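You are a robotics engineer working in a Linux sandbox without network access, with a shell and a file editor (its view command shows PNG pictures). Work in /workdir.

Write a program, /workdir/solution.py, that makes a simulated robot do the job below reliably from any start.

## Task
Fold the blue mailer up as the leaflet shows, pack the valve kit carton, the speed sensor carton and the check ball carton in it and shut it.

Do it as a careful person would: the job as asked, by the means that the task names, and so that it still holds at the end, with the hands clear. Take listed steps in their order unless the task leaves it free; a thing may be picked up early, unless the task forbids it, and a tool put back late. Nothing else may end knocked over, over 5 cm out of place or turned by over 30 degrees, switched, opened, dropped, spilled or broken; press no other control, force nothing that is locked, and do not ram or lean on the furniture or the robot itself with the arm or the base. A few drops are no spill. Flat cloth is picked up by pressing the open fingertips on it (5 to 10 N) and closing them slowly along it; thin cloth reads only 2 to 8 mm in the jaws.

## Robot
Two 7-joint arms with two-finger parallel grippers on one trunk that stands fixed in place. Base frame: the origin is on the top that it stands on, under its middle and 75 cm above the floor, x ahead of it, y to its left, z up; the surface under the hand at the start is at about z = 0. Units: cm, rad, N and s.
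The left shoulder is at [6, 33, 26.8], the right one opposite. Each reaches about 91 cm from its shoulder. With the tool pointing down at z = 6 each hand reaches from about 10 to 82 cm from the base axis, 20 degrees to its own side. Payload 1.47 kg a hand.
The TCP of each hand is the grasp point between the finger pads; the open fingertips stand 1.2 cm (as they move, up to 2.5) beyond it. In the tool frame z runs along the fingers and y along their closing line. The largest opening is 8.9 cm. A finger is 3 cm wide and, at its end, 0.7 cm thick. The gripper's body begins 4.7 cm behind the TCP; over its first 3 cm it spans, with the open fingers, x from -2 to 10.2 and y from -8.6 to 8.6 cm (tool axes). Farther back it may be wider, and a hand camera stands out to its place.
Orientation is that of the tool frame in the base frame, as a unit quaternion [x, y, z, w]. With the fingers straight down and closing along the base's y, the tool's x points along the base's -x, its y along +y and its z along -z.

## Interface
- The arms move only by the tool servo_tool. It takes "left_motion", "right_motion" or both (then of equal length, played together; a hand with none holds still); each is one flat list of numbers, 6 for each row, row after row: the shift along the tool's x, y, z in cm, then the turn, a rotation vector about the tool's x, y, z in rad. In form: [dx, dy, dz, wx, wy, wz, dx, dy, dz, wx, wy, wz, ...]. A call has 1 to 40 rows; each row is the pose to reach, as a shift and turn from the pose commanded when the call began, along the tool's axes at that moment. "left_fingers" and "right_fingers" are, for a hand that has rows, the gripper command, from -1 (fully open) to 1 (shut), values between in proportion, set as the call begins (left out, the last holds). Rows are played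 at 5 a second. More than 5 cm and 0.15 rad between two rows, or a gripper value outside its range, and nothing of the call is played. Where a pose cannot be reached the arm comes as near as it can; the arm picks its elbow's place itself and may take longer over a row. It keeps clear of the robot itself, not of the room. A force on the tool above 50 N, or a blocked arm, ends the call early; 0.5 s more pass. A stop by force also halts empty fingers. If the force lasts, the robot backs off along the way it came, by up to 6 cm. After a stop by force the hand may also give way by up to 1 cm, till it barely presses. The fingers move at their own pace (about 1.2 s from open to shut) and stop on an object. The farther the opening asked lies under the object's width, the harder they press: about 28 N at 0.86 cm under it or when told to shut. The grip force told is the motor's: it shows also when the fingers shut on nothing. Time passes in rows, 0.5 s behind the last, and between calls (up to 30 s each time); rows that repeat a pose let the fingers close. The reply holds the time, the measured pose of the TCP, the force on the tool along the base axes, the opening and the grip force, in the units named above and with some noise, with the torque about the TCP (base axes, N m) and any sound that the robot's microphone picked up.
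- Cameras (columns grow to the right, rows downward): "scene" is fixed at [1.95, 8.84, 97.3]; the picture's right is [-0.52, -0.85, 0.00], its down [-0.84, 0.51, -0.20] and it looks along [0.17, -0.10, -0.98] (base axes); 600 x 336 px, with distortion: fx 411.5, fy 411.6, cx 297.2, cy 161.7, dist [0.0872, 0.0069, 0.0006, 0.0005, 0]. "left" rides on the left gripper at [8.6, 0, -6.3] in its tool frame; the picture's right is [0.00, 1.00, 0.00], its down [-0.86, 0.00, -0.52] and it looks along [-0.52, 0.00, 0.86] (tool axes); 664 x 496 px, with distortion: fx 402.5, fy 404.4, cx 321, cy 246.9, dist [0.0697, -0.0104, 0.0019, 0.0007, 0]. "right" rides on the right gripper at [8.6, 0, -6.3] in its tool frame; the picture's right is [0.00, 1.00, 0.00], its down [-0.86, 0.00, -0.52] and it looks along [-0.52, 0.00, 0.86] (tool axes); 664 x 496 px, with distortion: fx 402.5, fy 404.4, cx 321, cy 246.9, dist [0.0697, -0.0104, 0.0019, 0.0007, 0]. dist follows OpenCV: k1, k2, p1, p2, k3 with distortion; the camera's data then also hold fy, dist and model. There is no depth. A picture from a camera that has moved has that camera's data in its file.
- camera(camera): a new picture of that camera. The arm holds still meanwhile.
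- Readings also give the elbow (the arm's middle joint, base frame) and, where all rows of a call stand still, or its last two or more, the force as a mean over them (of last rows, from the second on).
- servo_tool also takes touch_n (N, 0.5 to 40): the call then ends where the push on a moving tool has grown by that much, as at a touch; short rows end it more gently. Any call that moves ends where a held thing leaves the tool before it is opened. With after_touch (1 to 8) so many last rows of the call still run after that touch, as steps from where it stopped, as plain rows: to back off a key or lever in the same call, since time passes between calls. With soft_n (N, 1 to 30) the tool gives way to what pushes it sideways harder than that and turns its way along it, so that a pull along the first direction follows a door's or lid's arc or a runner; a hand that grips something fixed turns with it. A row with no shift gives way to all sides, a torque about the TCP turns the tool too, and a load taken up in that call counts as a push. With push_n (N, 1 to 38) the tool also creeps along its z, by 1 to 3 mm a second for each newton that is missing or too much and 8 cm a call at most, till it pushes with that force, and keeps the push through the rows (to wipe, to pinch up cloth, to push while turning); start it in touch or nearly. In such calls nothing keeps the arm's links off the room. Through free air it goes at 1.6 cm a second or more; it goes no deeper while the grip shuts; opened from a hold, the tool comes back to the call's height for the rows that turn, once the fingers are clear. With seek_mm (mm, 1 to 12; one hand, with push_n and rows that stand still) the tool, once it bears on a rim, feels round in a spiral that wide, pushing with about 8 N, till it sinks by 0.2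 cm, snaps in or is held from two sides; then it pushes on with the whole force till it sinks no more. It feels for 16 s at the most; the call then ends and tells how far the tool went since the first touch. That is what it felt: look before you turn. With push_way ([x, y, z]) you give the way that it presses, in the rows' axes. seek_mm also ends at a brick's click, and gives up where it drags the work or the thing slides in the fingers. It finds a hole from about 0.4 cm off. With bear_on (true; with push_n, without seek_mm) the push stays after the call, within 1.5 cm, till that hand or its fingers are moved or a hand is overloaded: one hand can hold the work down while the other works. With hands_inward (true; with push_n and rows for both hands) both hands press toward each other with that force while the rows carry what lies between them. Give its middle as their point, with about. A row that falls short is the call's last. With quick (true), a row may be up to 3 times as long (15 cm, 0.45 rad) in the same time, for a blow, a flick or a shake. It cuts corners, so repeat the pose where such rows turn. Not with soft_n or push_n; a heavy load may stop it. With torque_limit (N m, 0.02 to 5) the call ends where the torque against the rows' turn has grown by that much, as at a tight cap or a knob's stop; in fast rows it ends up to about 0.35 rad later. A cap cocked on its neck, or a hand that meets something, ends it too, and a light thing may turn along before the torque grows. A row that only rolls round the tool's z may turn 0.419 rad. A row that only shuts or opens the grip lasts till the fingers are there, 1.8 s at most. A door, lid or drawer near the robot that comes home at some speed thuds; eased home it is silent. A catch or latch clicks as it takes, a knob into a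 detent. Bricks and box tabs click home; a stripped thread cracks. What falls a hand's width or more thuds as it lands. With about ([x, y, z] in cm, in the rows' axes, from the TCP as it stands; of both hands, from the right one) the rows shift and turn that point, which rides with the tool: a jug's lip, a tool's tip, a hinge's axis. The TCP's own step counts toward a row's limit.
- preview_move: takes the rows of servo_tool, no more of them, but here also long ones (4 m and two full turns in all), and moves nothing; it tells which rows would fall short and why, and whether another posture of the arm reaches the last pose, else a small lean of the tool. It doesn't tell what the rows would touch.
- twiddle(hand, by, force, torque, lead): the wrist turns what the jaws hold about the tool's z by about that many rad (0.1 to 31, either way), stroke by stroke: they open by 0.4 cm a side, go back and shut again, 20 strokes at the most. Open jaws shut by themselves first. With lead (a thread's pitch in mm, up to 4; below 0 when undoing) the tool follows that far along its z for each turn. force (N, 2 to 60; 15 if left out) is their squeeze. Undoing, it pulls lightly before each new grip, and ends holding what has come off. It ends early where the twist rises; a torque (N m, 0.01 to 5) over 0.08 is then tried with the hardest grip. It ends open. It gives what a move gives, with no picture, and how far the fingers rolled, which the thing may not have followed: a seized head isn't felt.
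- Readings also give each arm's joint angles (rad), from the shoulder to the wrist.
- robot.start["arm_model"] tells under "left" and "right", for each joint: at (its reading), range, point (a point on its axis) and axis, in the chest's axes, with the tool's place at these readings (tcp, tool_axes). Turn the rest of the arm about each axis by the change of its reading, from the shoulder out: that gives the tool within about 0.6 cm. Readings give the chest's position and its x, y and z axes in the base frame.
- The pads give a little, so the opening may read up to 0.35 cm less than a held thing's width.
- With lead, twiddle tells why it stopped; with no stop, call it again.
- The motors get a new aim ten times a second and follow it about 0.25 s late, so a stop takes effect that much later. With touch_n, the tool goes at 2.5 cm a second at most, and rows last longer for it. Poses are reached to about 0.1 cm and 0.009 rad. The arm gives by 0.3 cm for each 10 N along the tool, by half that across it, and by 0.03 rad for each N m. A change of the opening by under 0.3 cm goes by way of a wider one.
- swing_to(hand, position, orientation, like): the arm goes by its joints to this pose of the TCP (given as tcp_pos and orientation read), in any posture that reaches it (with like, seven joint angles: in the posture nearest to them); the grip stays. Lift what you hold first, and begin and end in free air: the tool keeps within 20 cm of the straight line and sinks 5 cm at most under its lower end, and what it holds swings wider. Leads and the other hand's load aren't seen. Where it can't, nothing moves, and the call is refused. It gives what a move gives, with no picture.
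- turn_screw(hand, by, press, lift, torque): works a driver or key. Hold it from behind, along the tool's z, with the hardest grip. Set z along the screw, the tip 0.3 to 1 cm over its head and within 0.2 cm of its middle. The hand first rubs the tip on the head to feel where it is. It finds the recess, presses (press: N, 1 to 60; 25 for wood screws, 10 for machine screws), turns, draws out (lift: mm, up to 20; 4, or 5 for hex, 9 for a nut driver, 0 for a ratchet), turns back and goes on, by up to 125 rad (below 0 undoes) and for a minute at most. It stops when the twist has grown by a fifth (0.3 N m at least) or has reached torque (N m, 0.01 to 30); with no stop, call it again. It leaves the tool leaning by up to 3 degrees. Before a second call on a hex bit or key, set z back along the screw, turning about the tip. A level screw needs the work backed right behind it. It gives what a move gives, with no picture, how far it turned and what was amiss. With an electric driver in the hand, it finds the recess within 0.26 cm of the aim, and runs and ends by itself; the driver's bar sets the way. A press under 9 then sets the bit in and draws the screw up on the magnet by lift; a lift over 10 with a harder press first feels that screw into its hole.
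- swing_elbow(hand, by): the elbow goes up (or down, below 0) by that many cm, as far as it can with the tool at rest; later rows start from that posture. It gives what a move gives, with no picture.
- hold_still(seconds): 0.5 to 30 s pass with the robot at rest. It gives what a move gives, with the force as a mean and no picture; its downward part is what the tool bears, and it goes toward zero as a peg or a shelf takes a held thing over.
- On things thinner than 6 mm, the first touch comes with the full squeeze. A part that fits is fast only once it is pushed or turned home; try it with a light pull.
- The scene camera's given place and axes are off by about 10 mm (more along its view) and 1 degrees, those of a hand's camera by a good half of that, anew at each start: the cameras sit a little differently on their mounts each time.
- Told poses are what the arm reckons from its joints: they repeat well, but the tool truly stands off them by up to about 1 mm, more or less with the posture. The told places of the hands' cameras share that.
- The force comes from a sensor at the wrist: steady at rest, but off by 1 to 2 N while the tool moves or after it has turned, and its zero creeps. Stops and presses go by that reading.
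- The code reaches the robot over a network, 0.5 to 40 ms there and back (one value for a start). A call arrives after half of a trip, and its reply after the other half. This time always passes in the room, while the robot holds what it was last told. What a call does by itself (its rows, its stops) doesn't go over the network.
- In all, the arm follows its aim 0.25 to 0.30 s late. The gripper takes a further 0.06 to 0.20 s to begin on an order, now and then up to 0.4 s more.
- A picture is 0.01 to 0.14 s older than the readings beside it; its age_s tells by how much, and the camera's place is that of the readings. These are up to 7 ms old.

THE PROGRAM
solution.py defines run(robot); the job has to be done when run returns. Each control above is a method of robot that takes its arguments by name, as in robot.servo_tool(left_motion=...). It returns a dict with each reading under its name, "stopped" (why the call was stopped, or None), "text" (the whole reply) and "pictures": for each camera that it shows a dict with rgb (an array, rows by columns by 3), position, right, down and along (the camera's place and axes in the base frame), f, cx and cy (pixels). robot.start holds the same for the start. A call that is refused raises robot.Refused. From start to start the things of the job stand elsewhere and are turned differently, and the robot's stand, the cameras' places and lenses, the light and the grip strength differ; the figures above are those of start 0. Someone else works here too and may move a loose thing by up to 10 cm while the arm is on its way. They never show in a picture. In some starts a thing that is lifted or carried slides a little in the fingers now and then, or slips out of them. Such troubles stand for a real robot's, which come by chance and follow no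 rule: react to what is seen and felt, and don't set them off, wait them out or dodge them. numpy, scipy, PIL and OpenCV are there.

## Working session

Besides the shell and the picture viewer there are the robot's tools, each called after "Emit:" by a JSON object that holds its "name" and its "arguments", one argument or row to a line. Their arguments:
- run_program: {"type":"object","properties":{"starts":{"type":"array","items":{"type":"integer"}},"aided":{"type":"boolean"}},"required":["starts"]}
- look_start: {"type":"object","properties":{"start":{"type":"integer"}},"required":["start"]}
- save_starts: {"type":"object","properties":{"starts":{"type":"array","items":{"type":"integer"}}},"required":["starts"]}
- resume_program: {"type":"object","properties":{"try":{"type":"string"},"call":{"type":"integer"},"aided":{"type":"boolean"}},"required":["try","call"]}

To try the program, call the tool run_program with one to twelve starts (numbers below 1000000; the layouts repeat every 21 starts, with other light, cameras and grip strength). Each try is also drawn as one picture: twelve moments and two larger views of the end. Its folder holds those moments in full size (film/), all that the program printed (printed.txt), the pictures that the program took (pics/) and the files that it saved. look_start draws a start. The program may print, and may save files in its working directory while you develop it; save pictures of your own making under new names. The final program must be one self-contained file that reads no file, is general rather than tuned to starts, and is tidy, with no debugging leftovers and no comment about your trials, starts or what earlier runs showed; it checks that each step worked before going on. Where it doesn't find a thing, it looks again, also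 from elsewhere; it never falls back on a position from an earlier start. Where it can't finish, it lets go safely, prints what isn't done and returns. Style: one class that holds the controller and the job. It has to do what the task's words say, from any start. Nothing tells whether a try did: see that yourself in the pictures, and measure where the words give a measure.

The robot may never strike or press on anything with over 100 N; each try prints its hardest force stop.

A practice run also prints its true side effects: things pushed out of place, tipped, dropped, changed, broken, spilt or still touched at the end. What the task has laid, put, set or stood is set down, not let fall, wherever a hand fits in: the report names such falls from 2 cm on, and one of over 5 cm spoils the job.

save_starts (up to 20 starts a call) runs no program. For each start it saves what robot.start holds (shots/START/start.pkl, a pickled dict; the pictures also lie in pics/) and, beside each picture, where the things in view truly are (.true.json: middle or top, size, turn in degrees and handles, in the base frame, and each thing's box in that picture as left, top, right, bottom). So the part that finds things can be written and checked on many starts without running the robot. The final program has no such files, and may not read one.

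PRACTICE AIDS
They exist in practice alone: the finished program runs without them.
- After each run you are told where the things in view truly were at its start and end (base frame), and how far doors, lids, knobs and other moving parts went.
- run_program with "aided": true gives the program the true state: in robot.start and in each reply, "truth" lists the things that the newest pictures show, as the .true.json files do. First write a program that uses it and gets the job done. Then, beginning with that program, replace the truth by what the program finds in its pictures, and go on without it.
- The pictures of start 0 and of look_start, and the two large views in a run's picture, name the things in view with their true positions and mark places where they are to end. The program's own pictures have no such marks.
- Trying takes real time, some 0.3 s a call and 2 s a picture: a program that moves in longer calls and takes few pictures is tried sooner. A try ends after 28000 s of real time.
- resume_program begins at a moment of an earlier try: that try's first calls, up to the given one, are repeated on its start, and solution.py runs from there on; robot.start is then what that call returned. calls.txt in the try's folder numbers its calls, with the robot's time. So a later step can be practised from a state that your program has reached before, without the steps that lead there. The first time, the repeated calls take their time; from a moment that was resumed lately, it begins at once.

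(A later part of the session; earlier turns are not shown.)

```bash
cd /workdir && cat src/c_see.py
```

```text
    # ---------------------------------------------------------------- seeing

    def picture(self, hand):
        """A hand camera's picture, with the points where blue card meets the brown of table or cut edge."""
        view = dict(self.robot.camera(camera=hand)['pictures'][hand], hand=hand)
        colour = cv2.GaussianBlur(view['rgb'].astype(np.float32), (0, 0), .9)
        red, blue = colour[..., 0], colour[..., 2]
        table = blue < .75 * red - 4
        if table.mean() > .05:
            blue = blue * np.clip(.52 / np.median(blue[table] / red[table]), .8, 1.1)
        blueness = view['blueness'] = np.maximum((blue - red) / (blue + red + 12), np.minimum(18 - red, -1) / 120)
        card = (blueness > 0).astype(np.uint8)
        rows, columns = np.nonzero((card - cv2.erode(card, np.ones((3, 3), np.uint8)))[4:-4, 4:-4])
        pixels = np.stack([columns, rows], 1) + 4.
        smooth = cv2.GaussianBlur(np.clip(blueness, -.3, .3), (0, 0), 1.6)
        slope = np.stack([self.sample(np.gradient(smooth, axis=axis), pixels) for axis in (1, 0)], 1)
        out = -slope / (np.linalg.norm(slope, axis=1, keepdims=True) + 1e-9)
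        profile = self.sample(blueness, pixels[:, None] + np.arange(-3, 5)[:, None] * out[:, None])
        crisp = (profile[:, :2].min(1) > .2) & (profile[:, 5:].min(1) < -.15)
        crossing = np.clip(profile[:, 3] / np.maximum(profile[:, 3] - profile[:, 4], 1e-3), 0, 1.5)
        view['edge'], view['edge out'] = (pixels + crossing[:, None] * out)[crisp], out[crisp]
        return view

    @staticmethod
    def sample(image, pixels):
        """The image's values at these pixels; 0 outside it."""
        flat = pixels.reshape(-1, 2).astype(np.float32)
        padded = np.concatenate([flat, np.zeros((1024 - len(flat) % 1024, 2), np.float32)]).reshape(-1, 1024, 2)
        return cv2.remap(image, padded, None, cv2.INTER_LINEAR).ravel()[:len(flat)].reshape(pixels.shape[:-1])

    @staticmethod
    def eye(view, state):
        """Where the camera truly is and how it is turned."""
        error = [state[name] for name in MOUNT[view['hand']]]
        axes = np.stack([view['right'], view['down'], view['along']], 1)
        return view['position'] + axes @ error[:3], axes @ turn(*error[3:])

    def project(self, view, state, points):
        position, axes = self.eye(view, state)
        ahead = (points - position) @ axes
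        depth = np.maximum(ahead[..., 2], .1)
        x, y = np.clip(ahead[..., 0] / depth, -1.5, 1.5), np.clip(ahead[..., 1] / depth, -1.5, 1.5)
        k1, k2, p1, p2, k3 = view['dist']
        square = x * x + y * y
        gain = 1 + square * (k1 + square * (k2 + square * k3))
        return np.stack([view['f'] * (x * gain + 2 * p1 * x * y + p2 * (square + 2 * x * x)) + view['cx'],
                         view['fy'] * (y * gain + 2 * p2 * x * y + p1 * (square + 2 * y * y)) + view['cy']], -1)

    def unproject(self, view, pixels, height):
        """The points at this height that the pixels show."""
        position, axes = self.eye(view, self.state)
        lens = np.array([[view['f'], 0, view['cx']], [0, view['fy'], view['cy']], [0, 0, 1]])
        flat = cv2.undistortPoints(pixels.reshape(-1, 1, 2).astype(float), lens, np.array(view['dist'])).reshape(-1, 2)
        rays = np.c_[flat, np.ones(len(flat))] @ axes.T
        return position + rays * (height - position[2]) / np.minimum(rays[:, 2:], -1e-3)

    @staticmethod
    def panel_poses(state):
        """Axes and origins that take each panel from the flat blank to where it is."""
        poses = {'base': (turn(0, 0, state['yaw']), vec(state['x'], state['y'], HALF_CARD))}
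        for name, (parent, crease, out, _) in list(PANELS.items())[1:]:
            axes, origin = poses[parent]
            fold = turn(out[1] * state[name], -out[0] * state[name], 0)
            poses[name] = axes @ fold, origin + axes @ (vec(*crease, 0) - fold @ vec(*crease, 0))
        return [np.array(column) for column in zip(*poses.values())]

    def place(self, state, panel, points):
        axes, origins = self.panel_poses(state)
        return np.einsum('nij,nj->ni', axes[panel], points) + origins[panel]

    def outline(self, view, state):
        """Which points of the card's rim the view should show; for these, their place on the panel,
        the way outwards across the line of sight, and whether no card lies behind."""
        axes, origins = self.panel_poses(state)
        position, _ = self.eye(view, state)
        eyes = np.einsum('kji,kj->ki', axes, position - origins)

        def cards_on_the_way(points):
            """Per panel, how far in front of each point the line of sight meets it."""
            rays = np.einsum('kji,nj->kni', axes, self.place(state, RIM_PANEL, points) - position)
            share = -eyes[:, None, 2] / (rays[..., 2] + 1e-9)
            cell = np.clip(np.round((eyes[:, None, :2] + share[..., None] * rays[..., :2]) * 10 + 300), 0, 599).astype(int)
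            met = (PANEL_MAP[cell[..., 0], cell[..., 1]] == np.arange(len(PANELS))[:, None]) & (share > 0)
            return np.where(met, (1 - share) * distance, -np.inf)

        sight = eyes[RIM_PANEL] - RIM_POINT
        distance = np.linalg.norm(sight, axis=1)
        sight /= distance[:, None]
        out = np.cross(sight, np.cross(RIM_OUT, (0, 0, 1)))
        out /= np.linalg.norm(out, axis=1, keepdims=True) + 1e-9
        out *= np.sign((out * RIM_OUT).sum(1, keepdims=True))
        points = RIM_POINT + HALF_CARD * np.where(RIM_CREASE[:, None], out, np.sign(sight) * (0, 0, 1))
        others = np.arange(len(PANELS))[:, None] != RIM_PANEL
        hidden = ((cards_on_the_way(points) > .5) & others).any(0)
        free = ~((cards_on_the_way(points + .4 * out) > -np.inf) & others).any(0)
        cut_shows = ~RIM_CREASE & ((sight * RIM_OUT).sum(1) * 2 * HALF_CARD * view['f'] / distance > 2.5)
        pixels = self.project(view, state, self.place(state, RIM_PANEL, points))
        framed = ((pixels > 4) & (pixels < np.array(view['blueness'].shape[::-1]) - 5)).all(1)
        buried = np.array([name in self.locked and name.endswith(('ear', 'inner')) for name in PANELS])[RIM_PANEL]
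        shown = framed & ~hidden & ~buried & (free | cut_shows) & (abs(sight[:, 2]) > .08)
        return shown, points[shown], out[shown], free[shown]

    def votes(self, view, state, points, out, width):
        """For each point of an outline: 1 with card inside and table outside, -1 against that, else 0."""
        inside, outside = (self.sample(view['blueness'], self.project(view, state, points + way * width * out))
                           for way in (-1, 1))
        return ((inside > .2) & (outside < -.15)).astype(int) - ((inside < -.15) | (outside > .3))

    def silhouette(self, view, state):
        shown, points, out, free = self.outline(view, state)
        inner, outer = (self.place(state, RIM_PANEL[shown][free], p[free]) for p in (points, points + out))
        return RIM_PANEL[shown][free], inner, outer - inner

    def agreement(self, views, state):
        """Per panel, how many points of the silhouette the pictures confirm, and how many they deny."""
        counts = np.zeros((2, len(PANELS)))
        for view in views:
            panel, points, out = self.silhouette(view, state)
            votes = self.votes(view, state, points, out, .3)
            counts += [np.bincount(panel, votes == vote, len(PANELS)) for vote in (1, -1)]
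        return counts

    def search(self, views, state, reach, twist):
        """The state with the mailer at the place within reach where its silhouette fits best."""
        shifts = np.stack(np.meshgrid(*(np.arange(-r, r + .1) for r in reach), [0.]), -1).reshape(-1, 1, 3)
        yaws = np.arange(-twist, twist + .1, 3)
        centre = vec(state['x'], state['y'], 0)
        score = np.zeros((len(yaws), len(shifts)))
        flat = not any(state[name] > 10 for name in CREASES)
        for view in views:
            if flat:
                points = self.place(state, RIM_PANEL, RIM_POINT)[~RIM_CREASE]
                out = RIM_OUT[~RIM_CREASE] @ turn(0, 0, state['yaw']).T
            else:
                _, points, out = self.silhouette(view, state)
            some = slice(None, None, 1 + len(points) // 90)
            for k, yaw in enumerate(yaws):
                twisted = turn(0, 0, yaw).T
                votes = self.votes(view, state, centre + (points[some] - centre) @ twisted + shifts, out[some] @ twisted, .9)
                score[k] += np.where(votes < 0, -.3, votes).sum(1)
        k, n = np.unravel_index(score.argmax(), score.shape)
        return dict(state, x=state['x'] + shifts[n, 0, 0], y=state['y'] + shifts[n, 0, 1], yaw=state['yaw'] + yaws[k])

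    def matches(self, view, state, window):
        """Pair the rim with the picture's edges up to window cm away. Returns each pair's panel, trust and
        miss, and a function that tells how far across the edge another state moves the rim's points."""
        shown, points, out, _ = self.outline(view, state)

        def image(values, shift=0.):
            return self.project(view, values, self.place(values, RIM_PANEL[shown], points + shift))

        if not shown.any() or not len(view['edge']):
            return np.zeros(0, int), np.zeros(0), np.zeros(0), lambda values: np.zeros(0)
        pixels = image(state)
        across = (image(state, .1 * out) - pixels) * 10
        normal = (image(state, .1 * np.cross(RIM_OUT[shown], (0, 0, 1))) - pixels) @ [[0, 1], [-1, 0]]
        normal *= np.sign((normal * across).sum(1, keepdims=True)) / (np.linalg.norm(normal, axis=1, keepdims=True) + 1e-9)
        scale = np.maximum((normal * across).sum(1), 3)
        spread = 2.2 * window * np.median(scale)
        distance, nearest = cKDTree(np.c_[view['edge'], spread * view['edge out']]).query(np.c_[pixels, spread * normal])
        miss = ((view['edge'][nearest] - pixels) * normal).sum(1) / scale
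        trust = np.clip(1 - (miss / window) ** 2, 0, 1) ** 2 * (distance < 1.3 * window * scale + 2)
        return RIM_PANEL[shown], trust, miss, lambda values: ((image(values) - pixels) * normal).sum(1) / scale

    def support(self, views, state, window=.3):
        """Per panel, how many points of its rim lie on edges in the pictures."""
        pairs = [self.matches(view, state, window)[:2] for view in views]
        return dict(zip(PANELS, sum(np.bincount(panel, trust, len(PANELS)) for panel, trust in pairs)))

    def fit(self, views, state, doubt):
        """The state with the values named in doubt moved till the card's edges lie on those in the pictures."""
        names, state = list(doubt), dict(state)
        prior, weight = vec(*(state[name] for name in names)), np.diag(1 / vec(*doubt.values()) ** 2)
        for window in (1.5, 1.5, 1., 1., .6, .6, .35, .35, .22, .22):
            matrix, pull = weight.copy(), weight @ (prior - [state[name] for name in names])
            for view in views:
                _, trust, miss, shift = self.matches(view, state, window)
                slopes = np.stack([shift({**state, name: state[name] + .01}) * 100 for name in names], 1)
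                weighted = slopes.T * trust / max(.2, window / 2) ** 2
                matrix += weighted @ slopes
                pull += weighted @ miss
            for name, change in zip(names, np.linalg.solve(matrix, pull)):
                state[name] += change
        return state

    def fits(self, views, state):
        confirmed, denied = self.agreement(views, state).sum(1)
        return confirmed >= 20 and denied <= .25 * confirmed

    def calibrate(self, views):
        """Find the flat blank, and from its known shape how the hand cameras sit on their mounts."""
        mounts = MOUNT['left'] + MOUNT['right']
        state = self.search(views[-2:], {**self.state, 'x': 12, 'y': 0, 'yaw': 0}, (14, 30), 36)
        state = self.fit(views, {**state, **dict.fromkeys(mounts, 0.)}, {'x': 9, 'y': 9, 'yaw': 20, **dict.fromkeys(mounts, .6)})
        found = all(self.fits(views[k:k + 2], state) or not self.agreement(views[k:k + 2], state)[1].any()
                    for k in range(0, len(views), 2)) and self.fits(views, state)
        if found:
            self.state = state
        return found

    def sweep(self, views, state, doubt, ranges):
        """The state with each crease that is named in ranges at the angle that the pictures bear out best."""
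        for name, (low, high) in ranges.items():
            options = [state] + [{**state, name: angle} for angle in np.arange(low, high + 1, 3.)]
            scores = [sum(self.support(views, option, .45).values()) for option in options]
            if max(scores) > scores[0] + 3:
                state = self.fit(views, options[int(np.argmax(scores))], {**doubt, name: 8})
        return state

    def locate(self, views, creases):
        """Update the mailer's place and creases. For each crease just worked on, creases gives the range of
        angles it may have. Returns whether the pictures bear the result out."""
        doubt = {name: 8 if name in creases else 3 for name in CREASES
                 if name in creases or self.state[name] and name not in self.locked}
        doubt.update(x=1.5, y=1.5, yaw=5)
        near = self.fit(views, self.state, doubt)
        state = self.sweep(views, near, doubt, creases)
        if not self.fits(views, state):
            state = near
        if not self.fits(views, state):
            far = self.fit(views, self.search(views, self.state, (12, 12), 24), doubt)
            state = self.sweep(views, far, doubt, creases)
        if not self.fits(views, state):
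            denied = [name for name, count in zip(CREASES, self.agreement(views, near)[1, 1:]) if count > 2]
            loose = {name: (near[name] - 45, near[name] + 45) for name in denied if name not in self.locked}
            state = self.sweep(views, near, doubt, loose)
        if not self.fits(views, state):
            return False
        self.state, self.seen = state, self.support(views, state)
        return True

    def look(self, hand, point=None, axes=None, creases=None):
        """Locate the mailer from a point in its frame, or from where the hand is; failing that, from higher up."""
        if point is not None:
            self.go(hand, self.at(point, axes), step=3)
            self.unwind(hand)
        for shift in ((0, 0, 5), (-3, 3 * SIDE[hand], 5), None):
            if self.locate([self.picture(hand)], creases or {}):
                return
            if shift:
                self.by(hand, *shift)
        raise Trouble('the mailer is not to be found')

    @staticmethod
    def colours(view):
        """Where a picture is yellow, pale and red, as the cartons are, and how bright: all against the table's brown."""
        colour = cv2.GaussianBlur(view['rgb'].astype(np.float32), (0, 0), .8) + 6
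        brown = view['blueness'] < -.15
        table = np.median(colour[brown], 0) if brown.mean() > .03 else vec(150, 115, 75)
        red, green, blue = np.moveaxis(np.log(colour / table), 2, 0)
        return ((blue - green < -.55) & (red - green < .2) & (green > -.7),
                (blue - green > .22) & (view['blueness'] < .2) & (blue > -.3),
                (red - green > .45) & (red > -1.3), green)

    def spot_in_tray(self, view, name):
        """The points, as u and v, that a carton covers in that part of the tray which the front wall leaves in view."""
        grid = np.stack(np.meshgrid(np.arange(-2.7, 5.3, .1), np.arange(-8.5, 8.6, .1), [2.05]), -1)[:, :, 0]
        origin, frame = self.frame()
        pixels = self.project(view, self.state, origin + grid @ frame.T)

        def patch(mask):
            mask = cv2.morphologyEx(mask, cv2.MORPH_OPEN, np.ones((3, 3)))
            outlines, _ = cv2.findContours(cv2.dilate(mask, np.ones((7, 7))), cv2.RETR_EXTERNAL, cv2.CHAIN_APPROX_SIMPLE)
            if outlines:
                mask &= cv2.drawContours(np.zeros_like(mask), [max(outlines, key=cv2.contourArea)], 0, 1, -1)
                cv2.fillConvexPoly(mask, cv2.convexHull(cv2.findNonZero(mask)), 1)
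            return mask

        yellow, pale, red = (self.sample(mask.astype(np.uint8), pixels) for mask in self.colours(view)[:3])
        yellow, red = patch(yellow), patch(red)
        return grid[{'valve kit': yellow, 'speed sensor': patch(pale & ~yellow & ~red), 'check ball': red}[name] > 0, :2]

    def spot_cartons(self, view):
        """The cartons that a picture shows whole: per name its place, bearing, size as it lies and misfit."""
        yellows, pales, reds, green = self.colours(view)
        blues = view['blueness'] > .2
        ground = ((view['blueness'] < -.15) & ~reds & ~yellows & ~pales) | blues
        found = {}
        for mask in (reds, yellows, pales, reds | yellows | pales, yellows | pales | (green > .3)):
            mask = cv2.morphologyEx(mask.astype(np.uint8), cv2.MORPH_CLOSE, np.ones((5, 5), np.uint8))
            mask = cv2.morphologyEx(mask, cv2.MORPH_OPEN, np.ones((3, 3), np.uint8))
            for contour in cv2.findContours(mask, cv2.RETR_EXTERNAL, cv2.CHAIN_APPROX_SIMPLE)[0]:
                hull = cv2.convexHull(contour)
                left, top, width, height = cv2.boundingRect(hull)
                if (not 200 < cv2.contourArea(hull) < 60000 or min(left, top) < 2
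                        or left + width > mask.shape[1] - 2 or top + height > mask.shape[0] - 2):
                    continue
                region = cv2.fillConvexPoly(np.zeros_like(mask), hull, 1)
                ring = cv2.dilate(region, np.ones((15, 15), np.uint8)) > cv2.dilate(region, np.ones((5, 5), np.uint8))
                region = region > 0
                if ground[ring].mean() < .6 or mask[region].mean() < .5 or blues[region].mean() > .1:
                    continue
                name = ('check ball' if reds[region].mean() > .05 else
                        'valve kit' if yellows[region].mean() > .02 else 'speed sensor')
                if name == 'speed sensor':      # glare washes the print out: then only the place tells what it is
                    place = self.unproject(view, hull, 1.)[:, :2].mean(0)
                    known = [key for key, carton in self.cartons.items() if np.linalg.norm(carton['place'] - place) < 2]
                    if np.ptp(np.percentile(green[region], (8, 90))) < .3:
                        name = known[0] if known else None
                carton = name and self.fit_carton(view, hull.reshape(-1, 2), CARTONS[name])
                if carton and carton['misfit'] < found.get(name, {'misfit': .16})['misfit']:
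                    found[name] = carton
        return found

    def fit_carton(self, view, hull, size):
        """The block of this size, lying flat or on its long side, whose picture best fills the hull.
        Its sides may be too dark to count, so the hull may end anywhere between top and foot."""
        centre, sides, angle = cv2.minAreaRect(self.unproject(view, hull, size[2] / 2)[:, :2].astype(np.float32))
        if not (-8 < centre[0] < 55 and abs(centre[1]) < 66 and .7 * size[0] < max(sides) < 2 * size[0]):
            return None
        ways = np.array(polar(np.arange(0, 360, 15)))
        reach = (hull @ ways).max(0) + .5
        pixel = np.linalg.norm(vec(*centre, 0) - view['position']) / view['f']
        corners = np.array(list(itertools.product((-.5, .5), (-.5, .5), (0, 1))))
        options = []
        for lying, handicap in ((vec(*size), 0), (vec(size[0], size[2], size[1]), .12)):
            def misses(place):
                points = (corners * lying) @ turn(0, 0, place[2]).T + vec(place[0], place[1], 0)
                spans = self.project(view, self.state, points) @ ways
                return (np.clip(reach, spans[1::2].max(0), spans.max(0)) - reach) * pixel

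            for yaw in (angle, angle + 90):
                best = least_squares(misses, [*centre, yaw], x_scale=[1, 1, 20], max_nfev=15)
                options.append({'place': best.x[:2], 'yaw': best.x[2], 'size': lying,
                                'misfit': np.sqrt(np.mean(best.fun ** 2)) + handicap})
        return min(options, key=lambda option: option['misfit'])

    def note_cartons(self, views):
        """Remember where these pictures show the cartons best. Returns the names of those seen."""
        best = {}
        for view in views:
            for name, carton in self.spot_cartons(view).items():
                if name not in best or carton['misfit'] < best[name]['misfit']:
                    best[name] = carton
        self.cartons.update(best)
        return set(best)
```

```bash
cd /workdir && cat src/d_cartons.py
```

```text
    # ---------------------------------------------------------------- cartons

    @staticmethod
    def corners(carton):
        half = np.array([(1, 1), (1, -1), (-1, -1), (-1, 1)]) * carton['size'][:2] / 2
        return carton['place'] + half @ turn(0, 0, carton['yaw'])[:2, :2].T

    def room(self, points, without):
        """How far these points stay from every loose carton but one."""
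        room = 99.
        for name, carton in self.cartons.items():
            if name != without and name not in self.packed:
                offsets = (points[:, :2] - carton['place']) @ turn(0, 0, carton['yaw'])[:2, :2]
                room = min(room, np.linalg.norm(np.maximum(abs(offsets) - carton['size'][:2] / 2, 0), axis=1).min())
        return room

    @staticmethod
    def grasp_pose(place, camera, lean, width, height=0.):
        """The pose that holds a carton low down by its sides, with the gripper leaning to its camera's side."""
        axes = tool(camera, lean, camera)
        return vec(*place, height + .2 + 1.5 * abs(polar(lean)[1])) - axes @ fingertip(width), axes

    def awkwardness(self, hand, name, place, camera, lean, width):
        """What speaks against a grasp: the arm's reach, the robot's own parts, the leaflet and other cartons."""
        point, axes = self.grasp_pose(place, camera, lean, width)
        wrist = (point - 28 * axes[:, 2])[:2] - SHOULDER[hand]
        cost = 2 * max(0, 23 - np.linalg.norm(wrist)) + .3 * max(0, abs(wrap(camera - bearing(*wrist))) - 150)
        spread = min(width + 2.6, WIDE) / 2
        parts = np.array([(0, spread + .6, 1, 1.6), (0, -spread - .6, 1, 1.6), (0, spread + 1.2, -5, 3.4), (0, -spread - 1.2, -5, 3.4),
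                          (7.5, 0, -7, 3.3), (0, 0, -14, 5.5), (0, 0, -22, 5.5), (0, 0, -30, 6)])
        centres, radii = point + parts[:, :3] @ axes.T, parts[:, 3]
        for post, radius in (((0, 0), 5.5), ((4, 0), 4), (SHOULDER['left'], 7.5), (SHOULDER['right'], 7.5)):
            cost += 2 * max(0, (radii + radius - np.linalg.norm(centres[:, :2] - post, axis=1)).max())
        cost += 3 * max(0, (centres[:, 0] + radii - LEAFLET - centres[:, 2] / 2).max())
        cost += 2.5 * sum(np.linalg.norm(place - where) < 1.5 and abs(wrap(camera - way)) < 20 and abs(lean - tilt) < 10
                          for where, way, tilt in self.failed_grasps)
        fingers = np.concatenate([centres[:2] + k * axes[:, 0] for k in (-1.3, 0, 1.3)])
        return cost + 3 * max(0, 1.2 - self.room(fingers, name))

    def packing_grasp(self, name, carton):
        """Cost, hand, camera bearing, lean and width of the best grasp with which a carton can go into the tray."""
        hand = 'left' if carton['place'][1] > 0 else 'right'
        width = carton['size'][1]
        return min((self.awkwardness(hand, name, carton['place'], camera, 8, width), hand, camera, 8, width)
                   for camera in (carton['yaw'], carton['yaw'] + 180))

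    def any_grasp(self, name, carton):
        """The same for the best grasp of all."""
        hand = 'left' if carton['place'][1] > 0 else 'right'
        options = []
        for quarter, lean in itertools.product(range(4), (0, 8, 16, 24, 30, -12, -24)):
            camera, width = carton['yaw'] + 90 * quarter, carton['size'][1 - quarter % 2]
            cost = self.awkwardness(hand, name, carton['place'], camera, lean, width) + abs(lean) / 20 + 1.5 * (quarter % 2)
            options.append((cost, hand, camera, lean, width))
        return min(options)

    def parking_place(self, name, hand, camera, lean, width):
        """Place and camera bearing for setting a held carton down beside the work, handy for packing."""
        held = self.cartons[name]
        card = self.place(self.state, RIM_PANEL, RIM_POINT)[:, :2]
        options = []
        for x, y, bearing_there in itertools.product(np.arange(27, 35, 1.5), np.arange(32, 38.1, 1.5), range(0, 360, 30)):
            there = dict(held, place=vec(x, y * SIDE[hand]), yaw=held['yaw'] + bearing_there - camera)
            corners = self.corners(there)
            if abs(corners[:, 1]).min() < WORK_WIDTH + .3 or corners[:, 0].max() > LEAFLET - 1.5:
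                continue
            rim = np.concatenate([corners, (corners + np.roll(corners, 1, 0)) / 2, [there['place']]])
            cost = (self.awkwardness(hand, name, there['place'], bearing_there, lean, width)
                    + self.packing_grasp(name, there)[0] + 2 * max(0, 3.4 - self.room(rim, name))
                    + 3 * max(0, 4 - cKDTree(card).query(rim)[0].min()) - .04 * x)
            options.append((cost, bearing_there, there))
        return min(options, key=lambda option: option[0])[1:]

    def stand_by(self, hand):
        self.travel(hand, (vec(30, 30 * SIDE[hand], 26), SIDEWAYS[hand]))

    def find_carton(self, name):
        """Look for a carton that is not where it was: first above the hands, then all over the table."""
        for hand in sorted(SIDE, key=lambda hand: self.aim[hand][0][2]):
            point, axes = self.aim[hand]
            self.go(hand, (vec(*point[:2], max(point[2], 28)), axes), step=3)
            if name in self.note_cartons([self.picture(hand)]):
                return
        for x, y, z, camera in SURVEY:
            self.travel_both({hand: (vec(x, y * s, max(z, 28)), tool(camera * s)) for hand, s in SIDE.items()})
            if name in self.note_cartons([self.picture(hand) for hand in SIDE]):
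                return
        raise Trouble(f'the {name} carton is not to be found')

    def pick(self, name, choose):
        """Grip a carton on the table with the grasp that choose gives. Returns that grasp, or None."""
        before = self.cartons[name]
        _, hand, camera, lean, width = choose(name, before)
        if self.aim[OTHER[hand]][0][1] * SIDE[OTHER[hand]] < 26:
            self.stand_by(OTHER[hand])
        opening = min(width + 2.6, WIDE)
        self.travel(hand, self.grasp_pose(before['place'], camera, lean, width, 11), gap=opening)
        self.unwind(hand)
        if name not in self.note_cartons([self.picture(hand)]):
            point, axes = self.aim[hand]
            self.go(hand, (point + vec(*polar(camera), 1) * 4, axes))
            if name not in self.note_cartons([self.picture(hand)]):
                self.failed_grasps.append((before['place'], camera, lean))
                self.find_carton(name)
                return None
        carton = self.cartons[name]
        twist = wrap(2 * (carton['yaw'] - before['yaw'])) / 2
        if np.linalg.norm(carton['place'] - before['place']) > 1.5 or abs(twist) > 12 or any(carton['size'] != before['size']):
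            return None
        camera += twist
        self.go(hand, self.grasp_pose(carton['place'], camera, lean, width, 3.2), step=2.5)
        if not self.go(hand, self.grasp_pose(carton['place'], camera, lean, width, .05), step=.5, touch_n=5):
            self.grip(hand, width - .6, 5)
            if abs(self.gap(hand) - width) < .4:
                return hand, camera, lean, width
        self.failed_grasps.append((carton['place'], camera, lean))
        self.grip(hand, opening)
        self.lift(hand, 10)
        return None

    def transport(self, hand, width, poses, lowest=-.3):
        """Carry a carton through poses and set it down, the fingertips sinking no farther than lowest.
        Returns whether it stayed in the fingers."""
        lost = self.go(hand, *poses, step=2.5, holding=True) or self.gap(hand) < width - .35
        if not lost:
            self.lift(hand, lowest - self.tip_height(hand), step=.3, touch_n=2.5, holding=True)
            lost = self.gap(hand) < width - .35
        self.grip(hand, min(width + .6, WIDE), 3)
        self.lift(hand, 2.5)
        return not lost

    def park(self, name):
        """Move a carton to the side, clear of the work."""
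        for _ in range(8):
            grasp = self.pick(name, self.any_grasp)
            if grasp:
                hand, camera, lean, width = grasp
                bearing_there, there = self.parking_place(name, *grasp)
                raised = self.moved(hand, (0, 0, CARRY_HEIGHT))
                way = self.arc(hand, raised, self.grasp_pose(there['place'], bearing_there, lean, width, CARRY_HEIGHT))
                kept = self.transport(hand, width, [raised, *way, self.grasp_pose(there['place'], bearing_there, lean, width, 1)])
                self.lift(hand, 9, step=3)
                if kept:
                    self.cartons[name] = there
                    self.note_cartons([self.picture(hand)])
                    return
                self.find_carton(name)
        raise Trouble(f'the {name} carton could not be moved')

    def in_the_way(self):
        """The cartons that lie where the mailer is to be worked on, those farthest forward first."""
        names = [name for name, carton in self.cartons.items() if abs(self.corners(carton)[:, 1]).min() < WORK_WIDTH
                 or abs(carton['place'][1]) < WORK_WIDTH]
        return sorted(names, key=lambda name: -self.cartons[name]['place'][0])

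    def shift_tray(self, hand, y):
        """Slide the finished tray sideways by the wall on the hand's side."""
        s = SIDE[hand]
        self.stand_by(OTHER[hand])
        self.travel(hand, self.at((-2, 24 * s, 19), FORWARD))
        self.look(hand, (-2, 9 * s, 14), FORWARD)
        self.take_side_wall(hand, 4.3)
        self.slide(hand, 25, y)
        self.let_go(hand)
        self.trace(hand, [(-2, 26 * s, 19)], FORWARD, step=3)

    def fetch(self, name):
        """Park a carton that has come to lie close by the tray, which is slid out of the way meanwhile."""
        hand = 'left' if self.cartons[name]['place'][1] > 0 else 'right'
        self.shift_tray(hand, -14 * SIDE[hand])
        self.find_carton(name)
        self.park(name)
        self.shift_tray(hand, 0)

    def nudge(self, hand, u, start, end):
        """Push the side of a carton in the tray from one v to another with the shut fingers."""
        way = np.sign(end - start)
        start, end = np.clip((start - 1.9 * way, end - 1.3 * way), -7.3, 7.3)
        axes = turn(2.5 * max(start, end, key=abs), 0, 0) @ PACKING
        self.trace(hand, [(u, start, 9), (u, start, 4.5)], axes)
        if not self.trace(hand, [(u, start, .9)], axes, step=.5, touch_n=5):
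            self.trace(hand, [(u, end, .9)], axes, step=.5, touch_n=5)
        self.go(hand, self.moved(hand, (0, -.4 * way, .3)), self.moved(hand, (0, -.4 * way, 8)), step=3)

    def arrange(self, hand, name, v):
        """Bring a carton in the tray to v, out of the way of the wings. Returns whether it is in the tray."""
        for tries_left in (2, 1, 0):
            self.trace(hand, [(-2, 0, 13)], PACKING, step=3, gap=0)
            view = self.picture(hand)
            self.locate([view], {})
            points = self.spot_in_tray(view, name)
            if len(points) < 500:
                return False
            low, high = points[:, 1].min(), points[:, 1].max()
            room = max(0, WING_ROOM - (high - low) / 2)
            shift = np.clip(v, -room, room) - (low + high) / 2
            if abs(shift) < .5 or not tries_left:
                return True
            side = low if shift > 0 else high
            self.nudge(hand, np.clip(points[:, 0].mean(), -2, 1.5), side, side + shift)

    def pack(self, name, v):
        """Set a carton in the tray with its middle at v. The gripper fits only near the tray's middle,
        so a carton that goes to a side is pushed the rest of the way."""
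        for _ in range(8):
            if abs(self.cartons[name]['place'][1]) < 26:
                self.fetch(name)
            elif self.packing_grasp(name, self.cartons[name])[0] > 4:
                self.park(name)
            grasp = self.pick(name, self.packing_grasp)
            if not grasp:
                continue
            hand, _, _, width = grasp
            s, first = SIDE[hand], np.clip(v, -2.5, 2.5)
            raised = self.moved(hand, (0, 0, CARRY_HEIGHT))
            way = self.arc(hand, raised, self.at((1.5, 22 * s, 3), tool(180), width))
            way += [self.at(point, PACKING, width)
                    for point in ((.4, 15 * s, 2.8), (.4, 13.5 * s, 7.9), (.4, first, 7.9), (.4, first, 4.5))]
            # Between the other two cartons there is room only for the fingers' thin ends.
            self.transport(hand, width, [raised, *way], 1.45 if len(self.packed) == 2 else -.3)
            self.lift(hand, max(0, 11 - self.tip_height(hand)), step=3)
            place = self.aim[hand][0][:2]
            if s * place[1] > 20:
                self.find_carton(name)
                continue
            packed = self.arrange(hand, name, v)
            self.go(hand, self.at((-2, 14 * s, 14), PACKING), self.at((1.5, 22 * s, 17), tool(180)), step=3)
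            if packed:
                self.packed.append(name)
                return
            self.cartons[name]['place'] = vec(place[0], 14 * s)
        raise Trouble(f'the {name} carton could not be packed')
```

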